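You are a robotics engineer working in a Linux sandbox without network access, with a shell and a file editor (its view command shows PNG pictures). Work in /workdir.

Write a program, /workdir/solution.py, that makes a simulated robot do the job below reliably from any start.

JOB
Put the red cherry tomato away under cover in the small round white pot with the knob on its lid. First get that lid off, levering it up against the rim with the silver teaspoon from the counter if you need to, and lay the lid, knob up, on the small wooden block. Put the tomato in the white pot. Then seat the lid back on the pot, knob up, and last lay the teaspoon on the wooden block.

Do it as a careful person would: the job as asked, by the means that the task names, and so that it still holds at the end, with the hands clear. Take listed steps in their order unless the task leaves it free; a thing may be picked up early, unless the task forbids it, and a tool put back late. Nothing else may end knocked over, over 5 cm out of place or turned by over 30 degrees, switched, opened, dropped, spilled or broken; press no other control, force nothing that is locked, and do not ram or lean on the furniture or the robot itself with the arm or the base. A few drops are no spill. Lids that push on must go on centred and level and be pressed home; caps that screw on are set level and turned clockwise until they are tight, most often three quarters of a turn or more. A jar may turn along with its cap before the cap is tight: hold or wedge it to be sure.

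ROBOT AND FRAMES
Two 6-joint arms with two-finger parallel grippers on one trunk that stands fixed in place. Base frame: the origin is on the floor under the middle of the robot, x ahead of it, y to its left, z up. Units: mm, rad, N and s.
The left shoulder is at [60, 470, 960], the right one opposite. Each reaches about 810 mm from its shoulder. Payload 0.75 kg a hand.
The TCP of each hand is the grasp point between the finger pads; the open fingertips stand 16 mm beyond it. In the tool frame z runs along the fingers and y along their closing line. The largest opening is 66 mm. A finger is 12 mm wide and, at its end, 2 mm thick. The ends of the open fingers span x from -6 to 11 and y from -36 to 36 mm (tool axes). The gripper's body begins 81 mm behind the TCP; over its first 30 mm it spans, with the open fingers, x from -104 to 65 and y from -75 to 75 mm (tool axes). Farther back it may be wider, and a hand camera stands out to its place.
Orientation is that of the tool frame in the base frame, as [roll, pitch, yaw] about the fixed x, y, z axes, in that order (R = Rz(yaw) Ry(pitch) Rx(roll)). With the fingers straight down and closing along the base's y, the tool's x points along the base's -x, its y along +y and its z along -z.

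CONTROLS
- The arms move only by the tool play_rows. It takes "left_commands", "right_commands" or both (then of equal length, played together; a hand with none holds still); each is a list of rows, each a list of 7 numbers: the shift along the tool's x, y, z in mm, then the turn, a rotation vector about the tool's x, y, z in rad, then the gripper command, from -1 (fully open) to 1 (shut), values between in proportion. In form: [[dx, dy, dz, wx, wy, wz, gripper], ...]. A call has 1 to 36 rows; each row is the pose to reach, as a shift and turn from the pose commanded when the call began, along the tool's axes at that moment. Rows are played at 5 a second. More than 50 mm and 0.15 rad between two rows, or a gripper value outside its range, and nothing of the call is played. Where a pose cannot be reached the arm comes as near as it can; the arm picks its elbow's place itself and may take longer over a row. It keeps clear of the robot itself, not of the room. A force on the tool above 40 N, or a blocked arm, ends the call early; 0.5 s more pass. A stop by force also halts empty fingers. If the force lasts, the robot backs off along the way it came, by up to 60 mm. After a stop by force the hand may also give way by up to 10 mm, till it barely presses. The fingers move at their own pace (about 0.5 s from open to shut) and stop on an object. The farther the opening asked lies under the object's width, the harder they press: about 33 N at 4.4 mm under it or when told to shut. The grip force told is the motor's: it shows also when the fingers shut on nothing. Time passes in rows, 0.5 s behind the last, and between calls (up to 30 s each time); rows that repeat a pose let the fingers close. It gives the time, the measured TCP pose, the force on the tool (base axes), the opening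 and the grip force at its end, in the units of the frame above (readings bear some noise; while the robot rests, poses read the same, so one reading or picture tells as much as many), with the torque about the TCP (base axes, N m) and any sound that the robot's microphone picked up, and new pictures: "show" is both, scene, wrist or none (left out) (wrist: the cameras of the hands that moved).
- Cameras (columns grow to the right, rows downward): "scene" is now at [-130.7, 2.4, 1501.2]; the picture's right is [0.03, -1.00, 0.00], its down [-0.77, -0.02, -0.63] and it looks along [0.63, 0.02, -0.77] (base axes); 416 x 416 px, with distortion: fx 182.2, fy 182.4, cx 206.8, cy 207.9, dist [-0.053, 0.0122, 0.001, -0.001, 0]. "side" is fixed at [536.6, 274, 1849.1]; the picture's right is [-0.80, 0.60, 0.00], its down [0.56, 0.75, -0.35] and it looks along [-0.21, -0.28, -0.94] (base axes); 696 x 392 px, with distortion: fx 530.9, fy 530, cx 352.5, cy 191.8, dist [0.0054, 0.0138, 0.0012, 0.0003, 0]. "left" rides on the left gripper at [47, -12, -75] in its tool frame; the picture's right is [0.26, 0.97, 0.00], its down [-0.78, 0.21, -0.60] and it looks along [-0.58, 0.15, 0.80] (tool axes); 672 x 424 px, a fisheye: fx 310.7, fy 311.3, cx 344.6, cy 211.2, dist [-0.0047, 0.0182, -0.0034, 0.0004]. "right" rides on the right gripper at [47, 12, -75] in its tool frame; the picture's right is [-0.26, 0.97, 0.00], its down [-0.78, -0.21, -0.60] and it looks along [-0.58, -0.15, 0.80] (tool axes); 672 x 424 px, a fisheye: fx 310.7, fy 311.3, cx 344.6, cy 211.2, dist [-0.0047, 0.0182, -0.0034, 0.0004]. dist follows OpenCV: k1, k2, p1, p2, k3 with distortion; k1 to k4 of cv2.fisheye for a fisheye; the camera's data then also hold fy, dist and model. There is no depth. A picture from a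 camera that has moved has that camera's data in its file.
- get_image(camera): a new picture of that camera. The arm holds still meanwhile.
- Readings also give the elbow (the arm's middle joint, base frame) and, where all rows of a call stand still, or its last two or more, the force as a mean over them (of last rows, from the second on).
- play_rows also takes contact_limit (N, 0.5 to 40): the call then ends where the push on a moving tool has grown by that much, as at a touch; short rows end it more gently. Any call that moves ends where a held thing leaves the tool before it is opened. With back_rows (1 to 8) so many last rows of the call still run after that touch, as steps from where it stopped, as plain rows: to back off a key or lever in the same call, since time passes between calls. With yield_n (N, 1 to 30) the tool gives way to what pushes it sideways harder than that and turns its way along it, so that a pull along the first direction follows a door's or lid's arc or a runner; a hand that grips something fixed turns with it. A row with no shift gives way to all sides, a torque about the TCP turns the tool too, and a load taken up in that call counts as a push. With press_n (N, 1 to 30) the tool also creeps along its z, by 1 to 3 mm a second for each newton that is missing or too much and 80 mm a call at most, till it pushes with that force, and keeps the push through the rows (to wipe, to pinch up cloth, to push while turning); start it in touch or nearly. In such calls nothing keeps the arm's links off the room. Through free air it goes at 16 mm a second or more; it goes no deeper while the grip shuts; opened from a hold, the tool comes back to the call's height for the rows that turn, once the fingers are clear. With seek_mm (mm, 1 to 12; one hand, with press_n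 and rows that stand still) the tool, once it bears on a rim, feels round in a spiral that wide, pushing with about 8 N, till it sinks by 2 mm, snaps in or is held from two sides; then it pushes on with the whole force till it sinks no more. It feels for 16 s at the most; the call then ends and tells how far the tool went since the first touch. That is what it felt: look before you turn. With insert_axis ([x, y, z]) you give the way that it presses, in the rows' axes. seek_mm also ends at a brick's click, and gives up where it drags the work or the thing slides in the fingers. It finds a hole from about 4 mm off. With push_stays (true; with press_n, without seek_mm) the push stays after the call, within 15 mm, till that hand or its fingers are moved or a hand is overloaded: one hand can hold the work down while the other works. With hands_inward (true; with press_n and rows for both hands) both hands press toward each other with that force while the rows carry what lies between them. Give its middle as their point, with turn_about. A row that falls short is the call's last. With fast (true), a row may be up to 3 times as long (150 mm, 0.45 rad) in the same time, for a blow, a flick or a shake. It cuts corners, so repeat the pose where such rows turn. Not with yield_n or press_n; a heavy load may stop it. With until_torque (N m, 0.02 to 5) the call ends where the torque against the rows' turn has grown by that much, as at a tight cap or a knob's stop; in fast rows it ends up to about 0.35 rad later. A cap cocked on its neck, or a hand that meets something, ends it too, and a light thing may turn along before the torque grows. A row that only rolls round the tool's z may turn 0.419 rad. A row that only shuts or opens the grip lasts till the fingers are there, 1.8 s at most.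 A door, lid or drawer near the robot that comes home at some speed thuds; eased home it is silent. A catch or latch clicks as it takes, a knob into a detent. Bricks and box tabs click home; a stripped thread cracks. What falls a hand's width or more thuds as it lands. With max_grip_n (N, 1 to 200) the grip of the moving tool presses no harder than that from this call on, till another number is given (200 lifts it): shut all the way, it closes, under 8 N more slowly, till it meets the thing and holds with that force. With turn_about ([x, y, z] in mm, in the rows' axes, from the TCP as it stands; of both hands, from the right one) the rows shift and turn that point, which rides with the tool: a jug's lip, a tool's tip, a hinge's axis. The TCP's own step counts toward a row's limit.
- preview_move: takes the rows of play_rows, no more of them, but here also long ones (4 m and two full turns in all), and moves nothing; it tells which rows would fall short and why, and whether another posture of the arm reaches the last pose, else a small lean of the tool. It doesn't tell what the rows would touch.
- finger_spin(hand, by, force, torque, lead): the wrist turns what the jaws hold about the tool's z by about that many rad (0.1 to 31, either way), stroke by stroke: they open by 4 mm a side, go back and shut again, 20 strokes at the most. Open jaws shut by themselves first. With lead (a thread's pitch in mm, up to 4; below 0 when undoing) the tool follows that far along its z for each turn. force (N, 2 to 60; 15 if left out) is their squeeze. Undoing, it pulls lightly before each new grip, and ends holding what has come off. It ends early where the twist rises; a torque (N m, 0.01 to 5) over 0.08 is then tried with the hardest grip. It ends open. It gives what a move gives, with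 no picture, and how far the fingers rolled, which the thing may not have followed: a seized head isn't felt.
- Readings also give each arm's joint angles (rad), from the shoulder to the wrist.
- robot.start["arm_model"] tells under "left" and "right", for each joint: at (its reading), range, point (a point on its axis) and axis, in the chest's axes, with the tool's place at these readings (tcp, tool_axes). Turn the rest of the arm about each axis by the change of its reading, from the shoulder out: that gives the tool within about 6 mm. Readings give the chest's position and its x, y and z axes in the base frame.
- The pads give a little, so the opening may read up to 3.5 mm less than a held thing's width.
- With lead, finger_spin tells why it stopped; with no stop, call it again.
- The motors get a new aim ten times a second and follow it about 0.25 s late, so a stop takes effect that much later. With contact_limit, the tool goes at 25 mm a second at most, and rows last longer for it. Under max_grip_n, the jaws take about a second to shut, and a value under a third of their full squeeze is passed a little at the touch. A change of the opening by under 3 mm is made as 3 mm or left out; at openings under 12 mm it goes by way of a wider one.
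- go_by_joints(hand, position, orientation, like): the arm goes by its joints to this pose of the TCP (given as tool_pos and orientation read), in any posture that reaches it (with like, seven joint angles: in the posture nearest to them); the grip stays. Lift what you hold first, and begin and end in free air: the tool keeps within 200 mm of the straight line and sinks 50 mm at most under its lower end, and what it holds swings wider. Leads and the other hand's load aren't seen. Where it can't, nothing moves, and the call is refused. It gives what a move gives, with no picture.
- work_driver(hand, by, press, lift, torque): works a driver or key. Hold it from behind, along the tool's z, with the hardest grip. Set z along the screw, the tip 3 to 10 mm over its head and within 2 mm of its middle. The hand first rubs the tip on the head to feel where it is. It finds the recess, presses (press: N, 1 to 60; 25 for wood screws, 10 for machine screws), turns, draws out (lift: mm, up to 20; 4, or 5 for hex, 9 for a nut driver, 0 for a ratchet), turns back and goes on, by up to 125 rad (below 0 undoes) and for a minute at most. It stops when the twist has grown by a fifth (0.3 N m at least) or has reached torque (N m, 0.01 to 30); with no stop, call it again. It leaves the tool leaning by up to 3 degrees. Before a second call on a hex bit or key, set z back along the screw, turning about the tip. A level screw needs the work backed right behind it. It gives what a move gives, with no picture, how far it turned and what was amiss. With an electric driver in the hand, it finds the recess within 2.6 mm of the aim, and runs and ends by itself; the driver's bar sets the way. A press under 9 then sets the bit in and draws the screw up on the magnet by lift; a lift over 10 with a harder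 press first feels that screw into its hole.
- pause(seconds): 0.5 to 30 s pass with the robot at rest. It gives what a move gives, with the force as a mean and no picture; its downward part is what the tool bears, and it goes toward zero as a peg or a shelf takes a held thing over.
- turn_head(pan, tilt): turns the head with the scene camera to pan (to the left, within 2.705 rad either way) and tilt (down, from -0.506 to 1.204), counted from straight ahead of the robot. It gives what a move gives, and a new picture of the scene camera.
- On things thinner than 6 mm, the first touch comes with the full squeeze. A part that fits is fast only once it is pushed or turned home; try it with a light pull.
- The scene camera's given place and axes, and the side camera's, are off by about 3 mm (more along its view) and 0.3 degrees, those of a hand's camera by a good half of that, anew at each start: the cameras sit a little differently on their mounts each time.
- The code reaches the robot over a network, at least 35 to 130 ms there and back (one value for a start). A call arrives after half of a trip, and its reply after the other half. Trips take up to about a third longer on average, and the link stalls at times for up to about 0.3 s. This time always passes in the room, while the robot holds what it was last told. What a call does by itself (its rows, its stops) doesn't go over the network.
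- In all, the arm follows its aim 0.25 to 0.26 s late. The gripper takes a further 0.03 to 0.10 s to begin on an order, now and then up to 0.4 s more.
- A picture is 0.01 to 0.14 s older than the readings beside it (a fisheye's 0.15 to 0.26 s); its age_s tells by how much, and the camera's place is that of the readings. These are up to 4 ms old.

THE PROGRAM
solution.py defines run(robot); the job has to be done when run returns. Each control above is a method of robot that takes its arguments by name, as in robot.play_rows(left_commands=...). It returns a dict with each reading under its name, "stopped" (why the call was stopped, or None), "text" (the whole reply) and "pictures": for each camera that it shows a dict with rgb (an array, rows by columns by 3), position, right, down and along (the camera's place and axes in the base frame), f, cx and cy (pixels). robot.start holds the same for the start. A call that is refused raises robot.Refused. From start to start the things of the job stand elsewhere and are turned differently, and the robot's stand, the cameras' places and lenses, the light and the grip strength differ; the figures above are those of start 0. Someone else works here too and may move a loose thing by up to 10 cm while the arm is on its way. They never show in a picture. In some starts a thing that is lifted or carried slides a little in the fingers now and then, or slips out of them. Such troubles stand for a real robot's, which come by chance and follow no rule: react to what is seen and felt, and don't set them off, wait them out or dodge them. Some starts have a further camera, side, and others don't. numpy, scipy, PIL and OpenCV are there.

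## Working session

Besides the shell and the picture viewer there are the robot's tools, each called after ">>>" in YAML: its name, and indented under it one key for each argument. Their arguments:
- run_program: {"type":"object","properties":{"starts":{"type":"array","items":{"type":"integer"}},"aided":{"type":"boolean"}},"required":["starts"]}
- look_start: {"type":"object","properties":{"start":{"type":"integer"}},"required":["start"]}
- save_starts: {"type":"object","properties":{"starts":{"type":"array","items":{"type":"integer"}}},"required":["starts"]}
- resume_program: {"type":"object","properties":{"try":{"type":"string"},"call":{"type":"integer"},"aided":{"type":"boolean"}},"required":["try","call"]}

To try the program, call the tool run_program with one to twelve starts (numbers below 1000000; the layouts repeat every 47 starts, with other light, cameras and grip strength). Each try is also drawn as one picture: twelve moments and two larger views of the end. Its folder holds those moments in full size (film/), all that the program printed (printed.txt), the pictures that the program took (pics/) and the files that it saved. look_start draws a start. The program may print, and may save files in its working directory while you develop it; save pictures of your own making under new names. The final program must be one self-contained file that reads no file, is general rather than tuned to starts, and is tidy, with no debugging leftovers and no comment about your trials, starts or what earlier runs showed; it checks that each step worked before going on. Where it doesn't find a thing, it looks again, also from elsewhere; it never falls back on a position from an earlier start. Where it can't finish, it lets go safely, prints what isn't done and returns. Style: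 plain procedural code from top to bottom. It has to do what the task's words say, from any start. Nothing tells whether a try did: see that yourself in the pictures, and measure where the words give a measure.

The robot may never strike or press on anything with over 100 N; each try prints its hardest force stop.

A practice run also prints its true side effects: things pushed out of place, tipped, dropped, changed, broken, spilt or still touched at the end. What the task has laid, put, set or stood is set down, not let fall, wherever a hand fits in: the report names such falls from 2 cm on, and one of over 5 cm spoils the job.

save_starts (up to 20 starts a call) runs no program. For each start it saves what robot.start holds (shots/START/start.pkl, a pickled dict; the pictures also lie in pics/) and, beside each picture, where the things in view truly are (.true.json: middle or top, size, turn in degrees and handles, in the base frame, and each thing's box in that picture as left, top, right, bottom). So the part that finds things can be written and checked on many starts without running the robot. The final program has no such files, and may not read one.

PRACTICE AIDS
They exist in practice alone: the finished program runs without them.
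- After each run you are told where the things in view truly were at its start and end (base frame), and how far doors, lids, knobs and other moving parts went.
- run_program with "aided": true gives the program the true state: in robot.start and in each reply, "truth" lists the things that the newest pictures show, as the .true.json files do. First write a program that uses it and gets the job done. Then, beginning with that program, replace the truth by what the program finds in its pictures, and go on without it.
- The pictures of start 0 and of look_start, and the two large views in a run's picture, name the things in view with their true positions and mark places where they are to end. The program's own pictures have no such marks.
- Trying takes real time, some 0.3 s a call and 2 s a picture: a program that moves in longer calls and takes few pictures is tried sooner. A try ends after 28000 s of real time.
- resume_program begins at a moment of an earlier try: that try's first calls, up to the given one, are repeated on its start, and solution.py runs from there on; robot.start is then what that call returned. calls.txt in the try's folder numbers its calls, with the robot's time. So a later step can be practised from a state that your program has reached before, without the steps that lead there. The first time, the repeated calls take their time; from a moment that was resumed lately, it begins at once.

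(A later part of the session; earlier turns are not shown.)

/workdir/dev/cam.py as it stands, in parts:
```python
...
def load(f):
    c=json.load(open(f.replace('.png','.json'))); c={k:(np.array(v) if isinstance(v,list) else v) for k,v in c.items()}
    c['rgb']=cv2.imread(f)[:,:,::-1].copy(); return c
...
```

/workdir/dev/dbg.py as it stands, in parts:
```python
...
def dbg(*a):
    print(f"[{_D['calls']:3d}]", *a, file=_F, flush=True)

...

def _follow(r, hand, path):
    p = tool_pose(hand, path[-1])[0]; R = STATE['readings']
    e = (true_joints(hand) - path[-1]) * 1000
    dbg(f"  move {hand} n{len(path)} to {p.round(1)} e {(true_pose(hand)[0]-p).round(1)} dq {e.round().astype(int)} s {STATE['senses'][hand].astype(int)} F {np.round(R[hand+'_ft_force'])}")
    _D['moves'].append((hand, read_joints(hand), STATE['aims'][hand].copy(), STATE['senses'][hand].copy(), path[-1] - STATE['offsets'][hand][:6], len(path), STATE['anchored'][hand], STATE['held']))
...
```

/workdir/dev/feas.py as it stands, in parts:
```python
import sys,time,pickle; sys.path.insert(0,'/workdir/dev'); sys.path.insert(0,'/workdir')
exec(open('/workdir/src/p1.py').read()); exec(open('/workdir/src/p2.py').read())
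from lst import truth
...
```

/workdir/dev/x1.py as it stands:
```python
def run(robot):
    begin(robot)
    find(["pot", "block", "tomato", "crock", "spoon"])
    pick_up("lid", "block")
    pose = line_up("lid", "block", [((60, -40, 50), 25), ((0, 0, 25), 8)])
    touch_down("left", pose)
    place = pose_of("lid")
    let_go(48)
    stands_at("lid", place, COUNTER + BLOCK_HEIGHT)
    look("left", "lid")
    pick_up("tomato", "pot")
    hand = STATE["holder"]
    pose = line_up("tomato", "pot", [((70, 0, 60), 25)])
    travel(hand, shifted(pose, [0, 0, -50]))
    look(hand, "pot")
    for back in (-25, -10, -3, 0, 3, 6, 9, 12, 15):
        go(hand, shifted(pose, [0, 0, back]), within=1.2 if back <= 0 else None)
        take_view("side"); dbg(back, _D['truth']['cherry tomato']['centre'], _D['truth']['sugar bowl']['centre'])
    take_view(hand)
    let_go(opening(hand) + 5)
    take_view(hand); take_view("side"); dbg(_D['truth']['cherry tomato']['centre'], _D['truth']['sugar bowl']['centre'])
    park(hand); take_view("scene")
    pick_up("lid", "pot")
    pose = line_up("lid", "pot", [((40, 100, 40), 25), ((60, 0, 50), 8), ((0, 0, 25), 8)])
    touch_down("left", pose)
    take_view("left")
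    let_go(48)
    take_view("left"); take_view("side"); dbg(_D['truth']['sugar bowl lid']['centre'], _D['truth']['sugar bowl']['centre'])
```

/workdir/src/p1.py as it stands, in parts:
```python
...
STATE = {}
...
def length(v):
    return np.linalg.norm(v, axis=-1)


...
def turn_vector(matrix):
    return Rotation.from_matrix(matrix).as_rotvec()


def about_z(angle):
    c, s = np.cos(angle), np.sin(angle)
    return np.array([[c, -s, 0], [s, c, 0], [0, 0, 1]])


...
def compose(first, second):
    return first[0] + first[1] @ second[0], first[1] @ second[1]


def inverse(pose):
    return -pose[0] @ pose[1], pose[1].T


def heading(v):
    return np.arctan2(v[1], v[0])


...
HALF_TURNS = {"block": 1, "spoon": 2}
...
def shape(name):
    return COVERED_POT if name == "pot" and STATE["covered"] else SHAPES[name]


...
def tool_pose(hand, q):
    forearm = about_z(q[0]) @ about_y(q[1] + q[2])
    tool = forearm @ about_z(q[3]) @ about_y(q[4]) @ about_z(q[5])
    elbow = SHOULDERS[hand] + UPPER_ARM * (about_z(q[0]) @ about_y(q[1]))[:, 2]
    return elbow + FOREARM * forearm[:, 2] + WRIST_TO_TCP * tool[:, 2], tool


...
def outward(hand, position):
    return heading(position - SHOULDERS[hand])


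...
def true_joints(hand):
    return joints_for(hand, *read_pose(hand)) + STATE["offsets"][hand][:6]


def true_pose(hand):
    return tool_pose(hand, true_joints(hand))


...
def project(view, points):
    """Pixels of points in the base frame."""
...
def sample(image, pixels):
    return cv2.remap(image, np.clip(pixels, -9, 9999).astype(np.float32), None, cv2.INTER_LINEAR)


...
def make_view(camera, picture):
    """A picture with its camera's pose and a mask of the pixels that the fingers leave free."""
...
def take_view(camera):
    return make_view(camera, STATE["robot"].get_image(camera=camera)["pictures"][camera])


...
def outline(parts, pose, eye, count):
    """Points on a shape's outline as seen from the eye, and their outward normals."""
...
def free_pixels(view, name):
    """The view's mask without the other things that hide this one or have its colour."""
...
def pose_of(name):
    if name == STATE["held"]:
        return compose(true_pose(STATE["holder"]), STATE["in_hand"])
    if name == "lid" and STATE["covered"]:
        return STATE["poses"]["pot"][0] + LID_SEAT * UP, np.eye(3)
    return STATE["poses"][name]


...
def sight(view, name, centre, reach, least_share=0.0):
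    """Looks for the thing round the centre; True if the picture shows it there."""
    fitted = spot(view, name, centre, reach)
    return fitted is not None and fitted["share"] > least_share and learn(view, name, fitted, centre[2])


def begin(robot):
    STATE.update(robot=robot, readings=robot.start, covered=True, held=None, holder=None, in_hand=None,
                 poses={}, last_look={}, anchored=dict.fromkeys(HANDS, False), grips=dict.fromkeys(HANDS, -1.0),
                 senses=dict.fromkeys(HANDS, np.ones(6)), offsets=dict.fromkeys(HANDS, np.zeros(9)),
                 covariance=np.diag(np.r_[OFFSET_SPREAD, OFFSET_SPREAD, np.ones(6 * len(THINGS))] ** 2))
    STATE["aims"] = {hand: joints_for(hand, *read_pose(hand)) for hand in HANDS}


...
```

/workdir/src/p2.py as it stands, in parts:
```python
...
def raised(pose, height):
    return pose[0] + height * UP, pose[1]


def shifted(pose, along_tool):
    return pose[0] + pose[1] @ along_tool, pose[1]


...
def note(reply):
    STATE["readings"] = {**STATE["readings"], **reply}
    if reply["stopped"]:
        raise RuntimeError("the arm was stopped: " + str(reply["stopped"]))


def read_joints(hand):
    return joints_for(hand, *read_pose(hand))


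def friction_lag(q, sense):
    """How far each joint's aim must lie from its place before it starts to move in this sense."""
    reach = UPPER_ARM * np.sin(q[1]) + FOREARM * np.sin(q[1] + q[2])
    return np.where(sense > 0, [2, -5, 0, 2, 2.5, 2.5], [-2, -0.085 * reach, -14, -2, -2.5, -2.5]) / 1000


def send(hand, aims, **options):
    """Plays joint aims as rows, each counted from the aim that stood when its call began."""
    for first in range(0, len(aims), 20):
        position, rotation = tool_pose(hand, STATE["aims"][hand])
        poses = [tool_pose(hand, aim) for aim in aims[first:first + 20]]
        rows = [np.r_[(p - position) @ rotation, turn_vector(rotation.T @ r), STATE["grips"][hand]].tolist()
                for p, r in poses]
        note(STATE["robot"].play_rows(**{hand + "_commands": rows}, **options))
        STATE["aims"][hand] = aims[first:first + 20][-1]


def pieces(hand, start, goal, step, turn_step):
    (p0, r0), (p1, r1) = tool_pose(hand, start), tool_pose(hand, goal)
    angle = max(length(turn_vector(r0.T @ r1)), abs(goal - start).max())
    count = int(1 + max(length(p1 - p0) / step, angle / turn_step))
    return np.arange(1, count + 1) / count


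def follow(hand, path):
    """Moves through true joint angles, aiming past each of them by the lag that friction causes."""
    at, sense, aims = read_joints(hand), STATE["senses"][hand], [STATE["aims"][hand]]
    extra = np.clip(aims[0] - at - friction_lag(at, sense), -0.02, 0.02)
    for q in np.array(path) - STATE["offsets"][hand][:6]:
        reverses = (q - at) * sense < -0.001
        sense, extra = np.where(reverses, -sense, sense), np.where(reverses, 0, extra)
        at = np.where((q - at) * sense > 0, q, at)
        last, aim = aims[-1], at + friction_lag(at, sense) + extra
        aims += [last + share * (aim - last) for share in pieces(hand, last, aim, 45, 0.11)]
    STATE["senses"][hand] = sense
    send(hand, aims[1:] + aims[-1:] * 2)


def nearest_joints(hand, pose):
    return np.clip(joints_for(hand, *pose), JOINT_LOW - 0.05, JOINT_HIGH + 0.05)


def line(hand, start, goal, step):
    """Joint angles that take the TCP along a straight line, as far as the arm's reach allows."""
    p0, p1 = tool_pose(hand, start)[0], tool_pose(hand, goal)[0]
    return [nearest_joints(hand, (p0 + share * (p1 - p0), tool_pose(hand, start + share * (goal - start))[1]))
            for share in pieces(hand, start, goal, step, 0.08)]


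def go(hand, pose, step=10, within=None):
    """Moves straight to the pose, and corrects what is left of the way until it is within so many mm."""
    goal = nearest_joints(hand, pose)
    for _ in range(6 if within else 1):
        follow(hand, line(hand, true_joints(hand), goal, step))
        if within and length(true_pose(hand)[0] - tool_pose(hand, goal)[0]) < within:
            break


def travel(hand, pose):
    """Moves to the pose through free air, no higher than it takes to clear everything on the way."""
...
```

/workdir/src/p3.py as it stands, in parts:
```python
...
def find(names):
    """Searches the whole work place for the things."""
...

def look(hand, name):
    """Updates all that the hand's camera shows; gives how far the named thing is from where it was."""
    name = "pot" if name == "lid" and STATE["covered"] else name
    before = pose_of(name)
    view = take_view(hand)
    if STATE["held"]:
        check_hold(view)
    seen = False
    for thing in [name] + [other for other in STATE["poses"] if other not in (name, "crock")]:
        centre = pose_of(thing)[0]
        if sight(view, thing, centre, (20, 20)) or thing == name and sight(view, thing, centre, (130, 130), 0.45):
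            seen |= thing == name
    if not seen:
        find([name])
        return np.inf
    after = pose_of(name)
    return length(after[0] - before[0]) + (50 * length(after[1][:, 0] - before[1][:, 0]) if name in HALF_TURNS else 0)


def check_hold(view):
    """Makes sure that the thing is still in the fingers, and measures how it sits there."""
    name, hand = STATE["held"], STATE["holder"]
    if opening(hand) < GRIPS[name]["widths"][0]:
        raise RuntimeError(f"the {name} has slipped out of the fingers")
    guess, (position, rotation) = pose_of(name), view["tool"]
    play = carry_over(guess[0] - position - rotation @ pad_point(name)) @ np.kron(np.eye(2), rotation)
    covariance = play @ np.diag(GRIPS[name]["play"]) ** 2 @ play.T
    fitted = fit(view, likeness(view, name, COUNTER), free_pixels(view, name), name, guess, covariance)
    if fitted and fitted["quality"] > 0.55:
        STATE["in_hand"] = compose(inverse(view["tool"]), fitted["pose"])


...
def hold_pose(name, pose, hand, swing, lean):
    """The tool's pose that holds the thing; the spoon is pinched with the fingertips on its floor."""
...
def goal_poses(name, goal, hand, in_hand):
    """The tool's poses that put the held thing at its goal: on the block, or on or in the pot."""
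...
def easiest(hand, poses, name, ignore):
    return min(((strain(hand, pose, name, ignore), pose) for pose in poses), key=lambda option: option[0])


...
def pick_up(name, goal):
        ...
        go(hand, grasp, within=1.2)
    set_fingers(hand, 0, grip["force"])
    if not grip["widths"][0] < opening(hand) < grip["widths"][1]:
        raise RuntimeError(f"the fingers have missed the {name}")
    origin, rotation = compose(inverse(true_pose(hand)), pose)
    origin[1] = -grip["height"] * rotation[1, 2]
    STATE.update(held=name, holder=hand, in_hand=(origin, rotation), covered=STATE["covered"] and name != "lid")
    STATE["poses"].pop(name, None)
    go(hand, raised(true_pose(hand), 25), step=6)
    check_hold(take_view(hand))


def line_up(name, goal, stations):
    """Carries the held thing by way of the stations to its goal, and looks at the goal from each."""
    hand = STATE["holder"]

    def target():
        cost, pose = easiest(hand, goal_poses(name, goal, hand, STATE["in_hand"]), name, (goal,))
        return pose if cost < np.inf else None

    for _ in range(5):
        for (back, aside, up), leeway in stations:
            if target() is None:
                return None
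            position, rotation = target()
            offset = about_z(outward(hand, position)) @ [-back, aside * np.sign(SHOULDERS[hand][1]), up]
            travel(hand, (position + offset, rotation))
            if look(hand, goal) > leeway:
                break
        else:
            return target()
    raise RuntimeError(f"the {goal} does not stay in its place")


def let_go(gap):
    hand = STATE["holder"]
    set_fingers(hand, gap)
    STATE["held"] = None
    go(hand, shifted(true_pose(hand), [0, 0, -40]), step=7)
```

```bash
cd /workdir; cat > dev/stations.py <<'EOF'
import sys,time,pickle,types; sys.path.insert(0,'/workdir/dev'); sys.path.insert(0,'/workdir')
for p in ('p1','p2','p3'): exec(open(f'/workdir/src/{p}.py').read())
np.set_printoptions(suppress=True,linewidth=200)
d=pickle.load(open('/workdir/shots/0/start.pkl','rb'))
for name,goal,hand,w,leans in (('lid','block','left',18.4,(0,15,30,45)),('lid','pot','left',18.4,(0,15,30,45)),('tomato','pot','right',29,(25,35,45,55)),('spoon','block','left',9,(-25,0,15,35))):
    begin(types.SimpleNamespace(start=dict(d)));STATE['covered']=False
    STATE['readings'][hand+'_gripper_width']=w
    v=make_view(hand,d['pictures'][hand]);tool=v['tool']
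    res={}
    for lean in leans:
        rest=(np.zeros(3),np.eye(3))
        hp=hold_pose('spoon' if 0 else name,rest,hand,0 if name=='spoon' else -outward(hand,rest[0]),np.radians(lean))
        STATE.update(held=name,holder=hand,in_hand=compose(inverse(hp),rest),poses={})
        free=free_pixels(v,goal)
        for back in (0,30,60,90,120):
            for aside in (-130,-100,-70,-40,0,40,70,100,130):
                for up in (20,50):
                    T=(hp[0]+[-back,aside,up+{'block':40,'pot':58}[goal]],hp[1])
                    g=compose(tool,inverse(T))
                    pts=outline(shape(goal),g,v['eye'],60)[0]
                    res.setdefault((up,back),{}).setdefault(aside,[]).append((sample(free,project(v,pts)[None])[0]>.99).mean())
    print(name,goal,leans)
    for k,r in sorted(res.items()): print(k,' | '.join(f"{a:4d} "+''.join(str(min(9,int(x*10))) for x in s) for a,s in r.items()))
EOF
python3 dev/stations.py
```

```text
lid block (0, 15, 30, 45)
(20, 0) -130 7775 | -100 5544 |  -70 4333 |  -40 3332 |    0 2100 |   40 2121 |   70 2222 |  100 3332 |  130 3543
(20, 30) -130 5686 | -100 4555 |  -70 4545 |  -40 4433 |    0 3200 |   40 4222 |   70 2223 |  100 3343 |  130 3454
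(20, 60) -130 4568 | -100 3456 |  -70 4445 |  -40 3454 |    0 1121 |   40 3422 |   70 3423 |  100 4534 |  130 5545
(20, 90) -130 3457 | -100 3335 |  -70 4435 |  -40 3334 |    0 2111 |   40 3333 |   70 2343 |  100 3455 |  130 4576
(20, 120) -130 1345 | -100 2334 |  -70 3433 |  -40 3321 |    0 2210 |   40 3323 |   70 1235 |  100 2347 |  130 3469
(50, 0) -130 7855 | -100 5543 |  -70 4432 |  -40 3211 |    0 1000 |   40 2211 |   70 2321 |  100 3432 |  130 4542
(50, 30) -130 6685 | -100 4564 |  -70 4443 |  -40 4321 |    0 3100 |   40 3221 |   70 3221 |  100 3332 |  130 4654
(50, 60) -130 5568 | -100 3456 |  -70 3454 |  -40 3321 |    0 1100 |   40 3321 |   70 3332 |  100 4343 |  130 5564
(50, 90) -130 3457 | -100 2346 |  -70 3335 |  -40 3212 |    0 2100 |   40 3332 |   70 2333 |  100 3433 |  130 4675
(50, 120) -130 2347 | -100 3236 |  -70 3325 |  -40 3211 |    0 2210 |   40 3323 |   70 1234 |  100 2354 |  130 3575
lid pot (0, 15, 30, 45)
(20, 0) -130 9997 | -100 6887 |  -70 4655 |  -40 4533 |    0 2111 |   40 3321 |   70 4432 |  100 7643 |  130 6543
(20, 30) -130 5899 | -100 4578 |  -70 3457 |  -40 2344 |    0 1001 |   40 2332 |   70 3543 |  100 5765 |  130 7964
(20, 60) -130 3578 | -100 3347 |  -70 2236 |  -40 2215 |    0 1100 |   40 2234 |   70 2344 |  100 4475 |  130 5796
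(20, 90) -130 1358 | -100 0235 |  -70 2223 |  -40 3210 |    0 2110 |   40 1224 |   70 1235 |  100 2458 |  130 3579
(20, 120) -130 0245 | -100 0023 |  -70 3221 |  -40 4320 |    0 4210 |   40 2122 |   70 0224 |  100 0247 |  130 0359
(50, 0) -130 9996 | -100 7775 |  -70 5643 |  -40 4322 |    0 2101 |   40 4211 |   70 5321 |  100 6532 |  130 7532
(50, 30) -130 6999 | -100 4676 |  -70 3464 |  -40 1332 |    0 0000 |   40 3421 |   70 4532 |  100 5644 |  130 8853
(50, 60) -130 4588 | -100 3466 |  -70 1255 |  -40 1002 |    0 1000 |   40 1241 |   70 3442 |  100 4663 |  130 5975
(50, 90) -130 2467 | -100 1236 |  -70 1125 |  -40 2101 |    0 2100 |   40 1122 |   70 2243 |  100 3474 |  130 3696
(50, 120) -130 0346 | -100 0125 |  -70 2112 |  -40 3200 |    0 3200 |   40 1111 |   70 0236 |  100 0357 |  130 1498
tomato pot (25, 35, 45, 55)
(20, 0) -130 4432 | -100 5443 |  -70 6554 |  -40 4455 |    0 4445 |   40 6566 |   70 8987 |  100 9998 |  130 9986
(20, 30) -130 6544 | -100 7765 |  -70 6665 |  -40 6555 |    0 5655 |   40 5676 |   70 6789 |  100 7899 |  130 8999
(20, 60) -130 7986 | -100 6887 |  -70 5677 |  -40 5566 |    0 6566 |   40 5567 |   70 5568 |  100 5689 |  130 6799
(20, 90) -130 5798 | -100 4688 |  -70 4579 |  -40 4457 |    0 4456 |   40 4456 |   70 4457 |  100 3568 |  130 4579
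(20, 120) -130 4589 | -100 3579 |  -70 2468 |  -40 3457 |    0 3446 |   40 3346 |   70 1346 |  100 1357 |  130 2468
(50, 0) -130 4321 | -100 5432 |  -70 5432 |  -40 5443 |    0 5544 |   40 7655 |   70 9765 |  100 9965 |  130 9975
(50, 30) -130 7543 | -100 7654 |  -70 7654 |  -40 5654 |    0 6565 |   40 7776 |   70 8987 |  100 9998 |  130 9999
(50, 60) -130 9764 | -100 8865 |  -70 7765 |  -40 6775 |    0 5766 |   40 5687 |   70 5798 |  100 6899 |  130 7999
(50, 90) -130 7986 | -100 6886 |  -70 5796 |  -40 4687 |    0 4578 |   40 4579 |   70 4689 |  100 5699 |  130 5799
(50, 120) -130 5897 | -100 5798 |  -70 4688 |  -40 3579 |    0 3468 |   40 3468 |   70 3469 |  100 3579 |  130 4689
spoon block (-25, 0, 15, 35)
(20, 0) -130 5666 | -100 5665 |  -70 5552 |  -40 3232 |    0 3333 |   40 1112 |   70 3334 |  100 4334 |  130 4344
(20, 30) -130 4567 | -100 4557 |  -70 4455 |  -40 3333 |    0 4433 |   40 3212 |   70 4334 |  100 5334 |  130 5345
(20, 60) -130 3447 | -100 3446 |  -70 3444 |  -40 3333 |    0 3444 |   40 3333 |   70 3454 |  100 4554 |  130 5454
(20, 90) -130 1335 | -100 0335 |  -70 1344 |  -40 1233 |    0 0244 |   40 1234 |   70 1346 |  100 3446 |  130 4457
(20, 120) -130 0124 | -100 0024 |  -70 1124 |  -40 1113 |    0 0114 |   40 1024 |   70 0135 |  100 1335 |  130 2346
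(50, 0) -130 5786 | -100 5776 |  -70 5544 |  -40 3333 |    0 4434 |   40 3122 |   70 4344 |  100 4454 |  130 5454
(50, 30) -130 4579 | -100 4578 |  -70 3544 |  -40 2333 |    0 3434 |   40 3322 |   70 4445 |  100 5445 |  130 6455
(50, 60) -130 3458 | -100 3458 |  -70 3444 |  -40 2234 |    0 2343 |   40 2342 |   70 3455 |  100 3566 |  130 5666
(50, 90) -130 1347 | -100 0346 |  -70 1344 |  -40 1323 |    0 1334 |   40 1335 |   70 1347 |  100 2457 |  130 3468
(50, 120) -130 0236 | -100 0135 |  -70 1134 |  -40 1133 |    0 1134 |   40 1134 |   70 0246 |  100 0347 |  130 1347
```

```bash
cd /workdir; python3 - <<'EOF'
s=open('/workdir/src/p2.py').read()
a=s.index('def follow(hand, path):'); b=s.index('def nearest_joints')
s=s[:a]+'''def follow(hand, path, step):
    """Moves through true joint angles, aiming past each of them by the lag that friction causes."""
    at, sense, aims = read_joints(hand), STATE["senses"][hand], [STATE["aims"][hand]]
    extra = np.clip(aims[0] - at - friction_lag(at, sense), -0.02, 0.02)
    for left, q in zip(range(len(path), 0, -1), np.array(path) - STATE["offsets"][hand][:6]):
        reverses = (q - at) * sense < -0.001
        extra = np.where(reverses, 0, extra * np.exp(-abs(q - at) / 0.04))
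        sense = np.where(reverses, -sense, sense)
        at = np.where((q - at) * sense > 0, q, at)
        last, aim = aims[-1], at + friction_lag(at, sense) + extra
        pace = min(1.5 * step, 4 * left ** 2)
        aims += [last + share * (aim - last) for share in pieces(hand, last, aim, pace, min(pace / 250, 0.11))]
    STATE["senses"][hand] = sense
    send(hand, aims[1:] + aims[-1:] * 2)


'''+s[b:]
s=s.replace("follow(hand, line(hand, true_joints(hand), goal, step))","follow(hand, line(hand, true_joints(hand), goal, step), step)")
s=s.replace("    follow(hand, path)\n","    follow(hand, path, 25)\n")
s=s.replace("def go(hand, pose, step=10,","def go(hand, pose, step=6,")
s=s.replace('''    for first in range(0, len(aims), 20):
        position, rotation = tool_pose(hand, STATE["aims"][hand])
        poses = [tool_pose(hand, aim) for aim in aims[first:first + 20]]
        rows = [np.r_[(p - position) @ rotation, turn_vector(rotation.T @ r), STATE["grips"][hand]].tolist()
                for p, r in poses]
        note(STATE["robot"].play_rows(**{hand + "_commands": rows}, **options))
        STATE["aims"][hand] = aims[first:first + 20][-1]
''','''    while aims:
        back, rows = inverse(tool_pose(hand, STATE["aims"][hand])), []
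        while aims and len(rows) < 36 and (not rows or length(rows[-1][3:6]) < 2):
            STATE["aims"][hand], *aims = aims
            shift, rotation = compose(back, tool_pose(hand, STATE["aims"][hand]))
            rows.append([*shift.tolist(), *turn_vector(rotation).tolist(), STATE["grips"][hand]])
        note(STATE["robot"].play_rows(**{hand + "_commands": rows}, **options))
''')
open('/workdir/src/p2.py','w').write(s)

s=open('/workdir/src/p3.py').read()
a=s.index('def look(hand, name):'); b=s.index('def check_hold')
s=s[:a]+'''def look(hand, name):
    """Updates all that the hand's camera shows; gives how far the named thing is from where it was."""
    name = "pot" if name == "lid" and STATE["covered"] else name
    before = pose_of(name)
    view = take_view(hand)
    if STATE["held"]:
        check_hold(view)
    for thing in sorted(set(STATE["poses"]) - {"crock"}, key=lambda thing: (thing != name, thing)):
        centre, share = pose_of(thing)[0], share_in_view(view, thing)
        if not sight(view, thing, centre, (20, 20)) and (thing == name or share > 0.6):
            if not sight(view, thing, centre, (130, 130), 0.45) and thing == name and share > 0.4:
                find([name])
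                return np.inf
    after = pose_of(name)
    return length(after[0] - before[0]) + (50 * length(after[1][:, 0] - before[1][:, 0]) if name in HALF_TURNS else 0)


def share_in_view(view, name):
    points = outline(shape(name), pose_of(name), view["eye"], 60)[0]
    return sample(free_pixels(view, name), project(view, points)[None]).mean()


'''+s[b:]
a=s.index('def line_up('); b=s.index('def let_go')
s=s[:a]+'''def line_up(name, goal):
    """Looks at the goal from beside it, then from right over it; gives the tool's pose at the goal."""
    hand = STATE["holder"]

    def target():
        cost, pose = easiest(hand, goal_poses(name, goal, hand, STATE["in_hand"]), name, (goal,))
        return pose if cost < np.inf else None

    for _ in range(5):
        if target() is None:
            return None
        position, rotation = target()
        beside = [position + about_z(heading(-rotation[:, 0])) @ [-45, side, 40] for side in (-125, 125)]
        travel(hand, (min(beside, key=lambda spot: length(spot - true_pose(hand)[0])), rotation))
        if look(hand, goal) < 30 and target() is not None:
            travel(hand, shifted(target(), [0, 0, -65]) if name == "tomato" else raised(target(), 25))
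            if look(hand, goal) < 8:
                return target()
    raise RuntimeError(f"the {goal} does not stay in its place")


'''+s[b:]
s=s.replace("go(hand, raised(true_pose(hand), 25), step=6)","go(hand, raised(true_pose(hand), 25))").replace("[0, 0, -40]), step=7)","[0, 0, -40]))")
open('/workdir/src/p3.py','w').write(s)
s=open('/workdir/dev/dbg.py').read()
s=s.replace("def _follow(r, hand, path):","def _follow(r, hand, path, step):")
open('/workdir/dev/dbg.py','w').write(s)
s=open('/workdir/dev/x1.py').read()
s=s.replace(', [((60, -40, 50), 25), ((0, 0, 25), 8)]','').replace(', [((70, 0, 60), 25)]','').replace(', [((40, 100, 40), 25), ((60, 0, 50), 8), ((0, 0, 25), 8)]','').replace('''    travel(hand, shifted(pose, [0, 0, -50]))
    look(hand, "pot")
''','')
open('/workdir/dev/x1.py','w').write(s)
EOF
cat src/p1.py src/p2.py src/p3.py dev/x1.py dev/dbg.py > solution.py; python3 -c "import ast;ast.parse(open('solution.py').read())"
```

```text
(no output)
```

>>> run_program:
  starts: [0]
  aided: true

```text
start 0: the program ran to its end; ended at 192 s after 108 calls; force stops 0; side effects: none; picture: runs/006_start0/film.png
truly, at the start (base frame, mm): sugar bowl lid middle [490.0, 29.0, 991.0], turned -90.0 degrees; spoon rest block middle [441.0, 204.0, 935.0], turned 8.0 degrees; cherry tomato middle [532.0, -206.0, 929.0], turned 57.0 degrees; sugar bowl middle [490.0, 29.0, 947.0], turned -90.0 degrees; teaspoon middle [400.0, -41.0, 918.0], turned -90.0 degrees; canister lid middle [650.0, -180.0, 1042.0], turned -90.0 degrees; salt crock middle [650.0, -180.0, 974.0], turned -90.0 degrees
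truly, at the end (base frame, mm): sugar bowl lid middle [492.0, 31.0, 996.0], turned -89.0 degrees; spoon rest block middle [441.0, 204.0, 935.0], turned 8.0 degrees; sugar bowl middle [493.0, 33.0, 947.0], turned -87.0 degrees; teaspoon middle [400.0, -41.0, 918.0], turned -90.0 degrees; canister lid middle [650.0, -180.0, 1042.0], turned -90.0 degrees; salt crock middle [650.0, -180.0, 974.0], turned -90.0 degrees; wide chest top drawer middle [587.0, -20.0, 766.0], slid to 0.0 (shut 0.0, open 418.0); olive oil bottle middle [845.0, -112.0, 1050.0], turned -101.0 degrees; balsamic bottle middle [844.0, -179.0, 1060.0], turned -103.0 degrees
truly, parts that move: front right burner knob turns from 0 (shut) to 180 (open) degrees: 0 at the start, 0 to 0 on the way, 0 at the end; back right burner knob turns from 0 (shut) to 180 (open) degrees: 0 at the start, 0 to 0 on the way, 0 at the end; wide chest top drawer slides from 0 (shut) to 418 (open) mm: 0 at the start, 0 to 0 on the way, 0 at the end
```

```bash
cd /workdir; cat runs/006_start0/dbg.txt | cut -c1-170 | tail -n +10
```

```text
[  5] PICK_UP lid block
[  5] CHOOSE lid block 1.09 left [ 0. 30.]
[  6]   fingers left 48 -> 47.9 f 0.1
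[  7]   move left n16 to [ 434.3   97.1 1082.3] e [-0.3  0.9  0.2] dq [ 1 -2  2 -1  2 -1] s [-1  1 -1 -1 -1  1] F [-14.  14.  -8.]
[  8] VIEW 1 left [ 434.    98.  1082.5] lean 30
[  8]    pot    q0.99 s0.96 at [494.9  33.5 915. ] err [4.9 4.5 0.5] 
[  8]    block  q0.81 s0.26 at [441.4 209.7 915. ] err [ 0.4  5.7 -0. ] 2deg 
[  8]    spoon  q0.94 s0.70 at [410.5 -35.6 915. ] err [10.5  5.4  0.5] 2deg 
[  9]   move left n4 to [ 482.6   50.3 1044.5] e [ 0.1  0.3 -1.5] dq [0 2 0 0 2 3] s [-1  1 -1  1  1  1] F [-17.  20.  -9.]
[ 10] VIEW 2 left [ 482.7   50.6 1043. ] lean 30
[ 10]    pot    q0.97 s0.72 at [496.3  35.1 915. ] err [6.2 6.1 0.5] 
[ 10]    spoon  q0.86 s0.32 at [408.5 -35.6 915. ] err [8.6 5.4 0.5] 2deg 
[ 11]   move left n4 to [ 489.    42.4 1026.3] e [-0.6  0.   0. ] dq [ 0  3 -8 -1 11  3] s [-1  1 -1  1 -1 -1] F [-16.  18.  -5.]
[ 12]   move left n3 to [ 493.9   37.5 1014.2] e [-0.7  0.2 -1.7] dq [ 0  0  4 -1  1  2] s [-1  1 -1  1 -1 -1] F [-16.  19.  -6.]
[ 13]   move left n1 to [ 493.9   37.5 1014.2] e [ 0.8 -1.   0.6] dq [-1  4 -9  3  2 -4] s [-1  1 -1  1 -1 -1] F [-2.  2.  3.]
[ 14]   move left n1 to [ 493.9   37.5 1014.2] e [ 0.5 -1.3 -0.9] dq [-2  2  1  4 -7 -4] s [-1 -1  1 -1 -1  1] F [ 16. -18.   3.]
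[ 15]   move left n1 to [ 493.9   37.5 1014.2] e [-0.6 -0.3 -3.1] dq [-1  2  6  0 -4 -1] s [ 1 -1  1 -1  1  1] F [ 20. -24.   6.]
[ 16]   move left n1 to [ 493.9   37.5 1014.2] e [-1.3  0.6  0.3] dq [-1  1 -6 -1 13 -1] s [ 1 -1 -1 -1  1  1] F [ -4.   3. -10.]
[ 17]   move left n1 to [ 493.9   37.5 1014.2] e [ 0.3  0.7 -0.3] dq [ 0  1 -1  5  3 -1] s [ 1 -1  1  1 -1  1] F [ 16. -18.   2.]
[ 18]   fingers left 0 -> 18.4 f 22.6
[ 19]   move left n5 to [ 494.4   38.6 1039.7] e [ 0.1  0.2 -3.1] dq [0 5 0 0 2 4] s [ 1  1 -1  1  1  1] F [-6.  4. -1.]
[ 20] VIEW 3 left [ 494.5   38.8 1036.6] lean 30
[ 20]    HOLD lid q0.89 s0.39 grip pt [ 0.3 -0.4 10.2] up [-0.504  0.007 -0.863] tilt 0.6 err [6.6 5.2 0.1] w 18.4
[ 20] LINE_UP lid block
[ 21]   move left n14 to [ 336.   126.5 1035.5] e [-0.6 -0.6 -2. ] dq [-3  4  1  2  0 -6] s [-1  1  1  1 -1 -1] F [ 4. -5.  7.]
[ 22] VIEW 4 left [ 335.4  125.9 1033.4] lean 30
[ 22]    HOLD lid q0.97 s0.70 grip pt [ 0.2  0.1 10.6] up [-0.504  0.005 -0.863] tilt 0.3 err [ 4.9  1.6 -0.3] w 18.4
[ 22]    block  q0.98 s0.80 at [444.4 208.4 914.9] err [ 3.4  4.4 -0.1] 2deg 
[ 22]    pot    q0.87 s0.32 at [495.8  35.  915.1] err [5.7 6.  0.6] 
[ 22]    spoon  q0.96 s0.71 at [407.2 -35.5 914.9] err [7.2 5.5 0.4] 1deg 
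[ 23]   move left n6 to [ 439.4  211.1 1020.6] e [-0.6  0.1  0.6] dq [ 1 -2 -1 -4  3  6] s [ 1  1 -1 -1 -1  1] F [-14.   9.  -5.]
[ 24] VIEW 5 left [ 438.8  211.2 1021.2] lean 30
[ 24]    HOLD lid q0.98 s0.78 grip pt [ 0.3  0.4 10.4] up [-0.504  0.005 -0.864] tilt 0.1 err [2.2 4.1 0.6] w 18.4
[ 24]    block  q0.79 s0.24 at [443.9 208.5 914.8] err [ 2.9  4.5 -0.2] 2deg 
[ 24]    pot    q0.87 s0.46 at [495.6  34.9 915.2] err [5.6 5.9 0.7] 
[ 24]    spoon  q0.98 s1.00 at [407.6 -36.9 915. ] err [7.6 4.  0.5] 1deg 
[ 25]   move left n3 to [ 439.3  210.8 1004.4] e [0.2 0.4 0.8] dq [ 1 -1 -2 -1  3 -2] s [ 1  1  1  1 -1 -1] F [ 2. -2.  8.]
[ 26]   move left n1 to [ 439.3  210.8 1004.4] e [-0.1 -0.  -0.4] dq [-1  1 -1  3  2 -2] s [-1  1  1  1 -1  1] F [2. 1. 7.]
[ 27]   move left n1 to [439.3 210.8 999.4] e [-0.2  0.2  0.4] dq [ 0 -1  0  1  1  3] s [ 1  1  1 -1 -1  1] F [ 2. -2.  7.]
[ 28]   move left n1 to [439.3 210.8 996.4] e [0.3 0.  0.6] dq [ 2  0 -3 -4  2 -3] s [ 1  1  1 -1 -1 -1] F [ 2. -1.  8.]
[ 29]   move left n1 to [439.3 210.8 993.4] e [ 1.  -0.4  3.1] dq [ 2 -3 -4 -3 -1  2] s [-1  1  1  1 -1  1] F [ 5. -4. 14.]
[ 30]   move left n2 to [439.3 210.8 990.4] e [ 1.5 -0.6  5.9] dq [ -1 -10   0   6 -12  -5] s [-1  1  1  1 -1 -1] F [ 7. -4. 18.]
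[ 30]   touch_down -> 0.8518122106000874
[ 30] LET_GO
[ 31]   fingers left 48 -> 48.6 f 0.0
[ 32]   move left n7 to [ 421.   220.7 1022.8] e [ 0.1 -0.3 -3.3] dq [  3   6   1 -10  -1  10] s [-1 -1 -1 -1  1  1] F [ 2. -2. -9.]
[ 33] VIEW 6 left [ 421.1  220.5 1019.5] lean 30
[ 33]    lid    q1.00 s0.97 at [445.1 207.6 955.1] err [2.1 4.6 0.1] 
[ 33]    block  q0.89 s0.46 at [443.8 208.7 914.6] err [ 2.8  4.7 -0.4] 2deg 
[ 33]    pot    q0.79 s0.22 at [496.   34.7 915.2] err [6.  5.7 0.7] 
[ 33]    spoon  q0.98 s1.00 at [407.7 -37.2 915. ] err [7.7 3.8 0.5] 1deg 
[ 33] PICK_UP tomato pot
[ 33] CHOOSE tomato pot 1.40 right [ 0. 35.]
[ 34]   move left n14 to [ 290.   451.2 1155. ] e [ 0.6  0.5 -0.5] dq [ 3  2  0 -1 -1  1] s [ 1 -1 -1 -1  1  1] F [ 0. -1. -9.]
[ 36]   fingers right 52 -> 52.0 f 0.1
[ 37]   move right n16 to [ 454.  -243.1  999.5] e [-1.1 -0.9  0.7] dq [-1 -5  4  3  1 -3] s [ 1  1  1  1 -1 -1] F [1. 0. 6.]
[ 38] VIEW 7 right [ 452.9 -244.  1000.2] lean 35
[ 38]    tomato q0.75 s1.00 at [ 523.7 -202.9  915. ] err [-8.3  3.1 -0.5] 
[ 38]    pot    q0.85 s0.38 at [495.   33.9 915.2] err [5.  4.8 0.7] 
[ 38]    spoon  q0.92 s0.76 at [400.8 -39.9 915. ] err [0.8 1.  0.5] 0deg 
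[ 39]   move right n3 to [ 507.2 -215.6  967.5] e [-0.7  1.1  1.1] dq [ 1 -2  0  6  0 -5] s [ 1  1 -1 -1 -1  1] F [-13.  -8.  -2.]
[ 40] VIEW 8 right [ 506.5 -214.5  968.6] lean 35
[ 40]    tomato q0.76 s1.00 at [ 527.1 -203.4  915.1] err [-4.9  2.6 -0.4] 
[ 40]    pot    q0.73 s0.26 at [489.8  30.2 915.1] err [-0.2  1.2  0.6] 
[ 41]   move right n4 to [ 516.1 -209.4  950.3] e [-0.7  0.6 -0.6] dq [  4   0   1 -10   0  14] s [ 1  1 -1 -1 -1  1] F [-13.  -7.  -1.]
[ 42]   move right n3 to [ 523.1 -205.4  938.9] e [-0.1  0.3  0.5] dq [ 1  0 -2 -1  4  2] s [-1  1 -1  1 -1 -1] F [-14.  -6.  -1.]
[ 43]   fingers right 0 -> 26.5 f 4.0
[ 44]   move right n5 to [ 524.6 -204.6  964.8] e [-0.9 -0.2 -3.4] dq [-2  5  0 10  6 -9] s [-1 -1 -1  1  1 -1] F [-1.  0. -9.]
[ 45] VIEW 9 right [ 523.8 -204.8  961.4] lean 34
[ 45]    HOLD tomato q0.77 s0.59 grip pt [ 5.3  1.2 10.6] up [-0.575  0.001 -0.818] tilt 0.7 err [-5.4  2.1 -0.5] w 26.5
[ 45] LINE_UP tomato pot
[ 46]   move right n7 to [ 561.9  -79.4 1018.2] e [-0.  -0.8 -2.3] dq [-1  2  2 -1  2  6] s [ 1  1 -1  1  1 -1] F [-19. -13.  -6.]
[ 47] VIEW 10 right [ 561.9  -80.3 1015.9] lean 42
[ 47]    HOLD tomato q0.80 s0.59 grip pt [ 4.8  1.5 11.6] up [-0.575  0.001 -0.818] tilt 6.6 err [-3.5  0.9 -3. ] w 26.5
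[ 47]    pot    q0.90 s0.55 at [489.8  30.6 915.1] err [-0.2  1.6  0.6] 
[ 47]    lid    q0.71 s0.75 at [441.6 204.2 955.5] err [-1.4  1.3  0.5] 
[ 48]   move right n6 to [ 468.     1.9 1026.5] e [ 0.1 -0.4 -3.8] dq [-1  5  0  3  4 -3] s [ 1 -1  1 -1 -1  1] F [11. 12. -0.]
[ 49] VIEW 11 right [ 468.2    1.5 1022.7] lean 41
[ 49]    HOLD tomato q0.79 s0.58 grip pt [ 3.3  1.4 13.2] up [-0.574  0.001 -0.819] tilt 6.4 err [-4.8  0.1 -1.5] w 26.5
[ 49]    pot    q0.91 s0.55 at [490.3  30.3 914.7] err [0.3 1.3 0.2] 
[ 49]    block  q0.83 s0.79 at [440.6 205.7 914.6] err [-0.4  1.7 -0.4] 1deg 
[ 49]    lid    q0.75 s0.99 at [442.1 205.1 955.6] err [-0.9  2.3  0.6] 
[ 50]   move right n7 to [484.6  21.1 996.9] e [-0.2  0.1 -2.5] dq [ 1  4  0 -4  2  6] s [ 1  1 -1  1 -1  1] F [-13. -17.  -3.]
[ 51]   move right n1 to [484.6  21.1 996.9] e [0.7 1.6 0.9] dq [ 1  4 -8  1 -1  5] s [-1 -1 -1  1 -1 -1] F [10. 12. -1.]
[ 52]   move right n1 to [484.6  21.1 996.9] e [ 0.2 -1.2 -1.8] dq [-1  0  5  0 -2 -9] s [-1 -1  1 -1  1 -1] F [16. 20.  0.]
[ 53]   move right n1 to [484.6  21.1 996.9] e [-0.  -1.2  1.5] dq [-1 -2 -5 -2 12 -5] s [ 1 -1 -1 -1  1  1] F [-2. -3. -9.]
[ 54]   move right n1 to [484.6  21.1 996.9] e [-1.2  1.  -2.5] dq [ 2  3  2  3 -2  9] s [ 1  1  1  1 -1  1] F [-1. -0.  5.]
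[ 55]   move right n1 to [484.6  21.1 996.9] e [-0.2 -0.7 -1.7] dq [ 1  2 -1 -6  6  6] s [-1 -1 -1 -1  1 -1] F [ 2.  5. -4.]
[ 56] VIEW 12 side
[ 56] -25 [490.0, 28.0, 982.0] [490.0, 29.0, 947.0]
[ 57]   move right n3 to [491.1  28.8 985.7] e [-0.  -1.3 -2.7] dq [-1  1  4  0  2 -4] s [-1  1 -1  1 -1 -1] F [-15. -17.  -3.]
[ 58]   move right n1 to [491.1  28.8 985.7] e [1.2 0.7 3.6] dq [ -2   0 -10   5   2  -6] s [ 1 -1 -1  1 -1  1] F [-3. -5. -8.]
[ 59]   move right n1 to [491.1  28.8 985.7] e [0.6 0.8 1. ] dq [ 0  0  0  2 -6 -2] s [ 1 -1  1 -1 -1  1] F [16. 18.  1.]
[ 60]   move right n1 to [491.1  28.8 985.7] e [-0.5 -0.4 -1.4] dq [  3  -1   7 -12  -4  15] s [ 1 -1  1 -1  1  1] F [13. 15. -1.]
[ 61]   move right n1 to [491.1  28.8 985.7] e [-0.9 -0.3 -1.7] dq [ 0 -1  6  2 -2  0] s [-1  1 -1  1  1 -1] F [-4. -3.  2.]
[ 62]   move right n1 to [491.1  28.8 985.7] e [ 0.2 -0.  -1.6] dq [ 0  5 -7  1  9 -2] s [-1  1 -1 -1  1 -1] F [-16. -18.  -5.]
[ 63] VIEW 13 side
[ 63] -10 [497.0, 37.0, 971.0] [490.0, 29.0, 947.0]
[ 64]   move right n1 to [494.2  32.3 980.5] e [ 0.8 -0.1 -0.8] dq [ -1   6 -10  -1   9  -1] s [-1  1 -1 -1 -1  1] F [-16. -18.  -4.]
[ 65] VIEW 14 side
[ 65] -3 [501.0, 40.0, 967.0] [490.0, 29.0, 947.0]
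[ 66]   move right n1 to [495.5  33.8 978.3] e [ 0.5 -0.8  0.9] dq [-1 -3  2 -2 -2  8] s [-1  1 -1  1 -1  1] F [ -9. -11.   1.]
[ 67]   move right n1 to [495.5  33.8 978.3] e [ 0.5 -0.8 -0. ] dq [-1  0 -2 -1  3  6] s [-1  1 -1  1  1 -1] F [-5. -6.  1.]
[ 68] VIEW 15 side
[ 68] 0 [502.0, 41.0, 965.0] [490.0, 29.0, 947.0]
[ 69]   move right n1 to [496.8  35.3 976.1] e [-0.9 -0.9 -0.3] dq [ 0 -2  3  0  5  0] s [ 1  1 -1  1 -1 -1] F [-14. -17.  -1.]
[ 70] VIEW 16 side
[ 70] 3 [502.0, 43.0, 963.0] [490.0, 29.0, 948.0]
[ 71]   move right n1 to [498.1  36.9 973.8] e [-0.4  0.6  1.1] dq [-1 -1 -1  7  0 -8] s [ 1  1 -1  1 -1 -1] F [-14. -16.   1.]
[ 72] VIEW 17 side
[ 72] 6 [504.0, 46.0, 962.0] [490.0, 29.0, 948.0]
[ 73]   move right n1 to [499.4  38.4 971.6] e [-0.3  0.5  3.1] dq [-1 -6  5  7 -7 -6] s [ 1  1 -1 -1 -1  1] F [-15. -18.   0.]
[ 74] VIEW 18 side
[ 74] 9 [505.0, 47.0, 962.0] [491.0, 31.0, 948.0]
[ 75]   move right n1 to [500.7  39.9 969.4] e [-0.3  0.6  5.5] dq [ 1 -7 -2  1  0  1] s [ 1  1 -1 -1  1  1] F [-14. -19.   2.]
[ 76] VIEW 19 side
[ 76] 12 [506.0, 48.0, 961.0] [492.0, 32.0, 948.0]
[ 77]   move right n2 to [502.   41.4 967.2] e [0.7 0.6 6.6] dq [  0  -3 -14  -3  10   3] s [ 1  1 -1 -1  1  1] F [-16. -21.   2.]
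[ 78] VIEW 20 side
[ 78] 15 [508.0, 49.0, 960.0] [493.0, 33.0, 947.0]
[ 79] VIEW 21 right [502.7  42.  973.8] lean 42
[ 79] LET_GO
[ 80]   fingers right 31 -> 29.6 f 0.0
[ 81]   move right n7 to [ 484.7   21.9 1005.4] e [-0.1 -0.8 -4.4] dq [  3   4   3 -16   2   9] s [ 1 -1  1 -1  1  1] F [18. 20.  3.]
[ 82] VIEW 22 right [ 484.6   21.1 1000.9] lean 42
[ 83] VIEW 23 side
[ 83] [481.0, 45.0, 937.0] [493.0, 33.0, 947.0]
[ 84]   move right n22 to [ 290.  -451.2 1155. ] e [-0.4  0.3  0.2] dq [-3 -1  0  5  1  0] s [-1 -1 -1  1  1 -1] F [ 1.  1. -8.]
[ 86] VIEW 24 scene
[ 86] PICK_UP lid pot
[ 86] CHOOSE lid pot 1.14 left [ 0. 30.]
[ 87]   fingers left 48 -> 48.6 f 0.1
[ 88]   move left n12 to [ 372.   253.7 1064.9] e [-0.7  1.2  2.6] dq [ 3 -9  2 -3 -1  4] s [-1  1  1 -1 -1  1] F [ 2. -0.  8.]
[ 89] VIEW 25 left [ 371.3  254.9 1067.4] lean 30
[ 89]    lid    q1.00 s1.00 at [441.7 205.  955.6] err [-1.4  2.2  0.6] 
[ 89]    block  q0.96 s0.70 at [440.5 205.7 914.5] err [-0.5  1.8 -0.5] 1deg 
[ 89]    spoon  q0.97 s1.00 at [400.7 -39.8 914.8] err [0.7 1.2 0.3] 0deg 
[ 90]   move left n4 to [ 424.7  216.8 1027.1] e [-1.8 -0.6  1.3] dq [-3 -5  2 -2  2 -2] s [-1  1 -1  1 -1  1] F [-11.   9.  -3.]
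[ 91] VIEW 26 left [ 422.9  216.2 1028.4] lean 30
[ 91]    lid    q1.00 s1.00 at [441.8 204.9 955.6] err [-1.2  2.   0.6] 
[ 91]    block  q0.91 s0.48 at [440.6 205.6 914.5] err [-0.4  1.6 -0.5] 1deg 
[ 91]    pot    q0.80 s0.23 at [490.8  30.3 914.6] err [-2.1 -2.7  0.1] 
[ 91]    spoon  q0.98 s1.00 at [400.6 -40.1 914.9] err [0.6 0.9 0.4] 0deg 
[ 92]   move left n4 to [ 433.2  210.6 1009. ] e [-0.9  1.   0.7] dq [ 0 -4  2  2  4  4] s [ 1  1  1  1 -1  1] F [ 0. -0.  7.]
[ 93]   move left n3 to [438.9 206.6 996.9] e [-0.9  1.4 -1.1] dq [ 0  0  1  3  7 -6] s [ 1  1  1 -1 -1 -1] F [-4.  3.  4.]
[ 94]   move left n1 to [438.9 206.6 996.9] e [ 1.  -0.4  0.1] dq [-1  1  1  3 -7 -9] s [ 1  1  1 -1 -1  1] F [ 3. -0.  7.]
[ 95]   fingers left 0 -> 18.7 f 22.9
[ 96]   move left n5 to [ 439.8  205.6 1021.3] e [ 0.2  0.2 -5.1] dq [ 0 10  1  1  1 -3] s [ 1 -1 -1 -1  1  1] F [  0.  -1. -11.]
[ 97] VIEW 27 left [ 439.9  205.8 1016.2] lean 30
[ 97]    HOLD lid q0.98 s0.78 grip pt [2.9 0.6 8.1] up [-0.51  -0.009 -0.86 ] tilt 0.9 err [-1.6  1.6  1.1] w 18.7
[ 97] LINE_UP lid pot
[ 98]   move left n10 to [ 551.9  148.5 1052.6] e [-0.7  0.4 -1.6] dq [-2  2 -1  7  7 -7] s [ 1  1 -1 -1  1  1] F [-23.  13. -11.]
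[ 99] VIEW 28 left [ 551.2  148.9 1051. ] lean 30
[ 99]    HOLD lid q0.98 s0.78 grip pt [3.  0.7 8.2] up [-0.508 -0.006 -0.861] tilt 0.4 err [-1.3  2.3  1.9] w 18.7
[ 99]    pot    q0.94 s0.74 at [490.6  30.3 914.6] err [-2.4 -2.7  0.1] 
[100]   move left n6 to [ 489.1   31.  1037.7] e [ 0.4  0.2 -1.6] dq [  1   8 -11   0  12  -1] s [-1  1 -1  1  1 -1] F [-19.  23. -11.]
[101] VIEW 29 left [ 489.5   31.2 1036.1] lean 30
[101]    HOLD lid q0.91 s0.41 grip pt [3.2 0.9 8.4] up [-0.507 -0.007 -0.862] tilt 0.4 err [-1.   0.8  1.7] w 18.4
[102]   move left n3 to [ 489.    30.8 1022. ] e [-0.1 -0.2 -0.4] dq [-2  5 -8  6  9 -4] s [-1 -1  1  1 -1 -1] F [ 22. -22.   7.]
[103]   move left n1 to [ 489.    30.8 1017. ] e [-0.1  0.1  4.6] dq [-2 -9  3  6 -5 -6] s [ 1 -1  1 -1 -1  1] F [ 19. -22.   9.]
[103]   touch_down -> 8.557822087455975
[104] VIEW 30 left [ 488.9   30.9 1021.5] lean 31
[104] LET_GO
[105]   fingers left 48 -> 47.6 f 0.1
[106]   move left n7 to [ 474.1   46.5 1053.5] e [ 1.3 -0.6 -2.8] dq [ 2  6 -2 -5 -3  6] s [ 1 -1  1 -1  1  1] F [ 17. -19.   4.]
[107] VIEW 31 left [ 475.5   45.9 1050.7] lean 31
[108] VIEW 32 side
[108] [492.0, 31.0, 996.0] [493.0, 33.0, 947.0]
[108] END 191.8 cpu 9 {'left': array([ 29.,  -9.,   2., -75.,  19.,  20.,   0.,   1.,  -0.]), 'right': array([ -8.,   4.,  -1.,  28.,  -9., -48.,   0.,  -0.,   0.])}
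```

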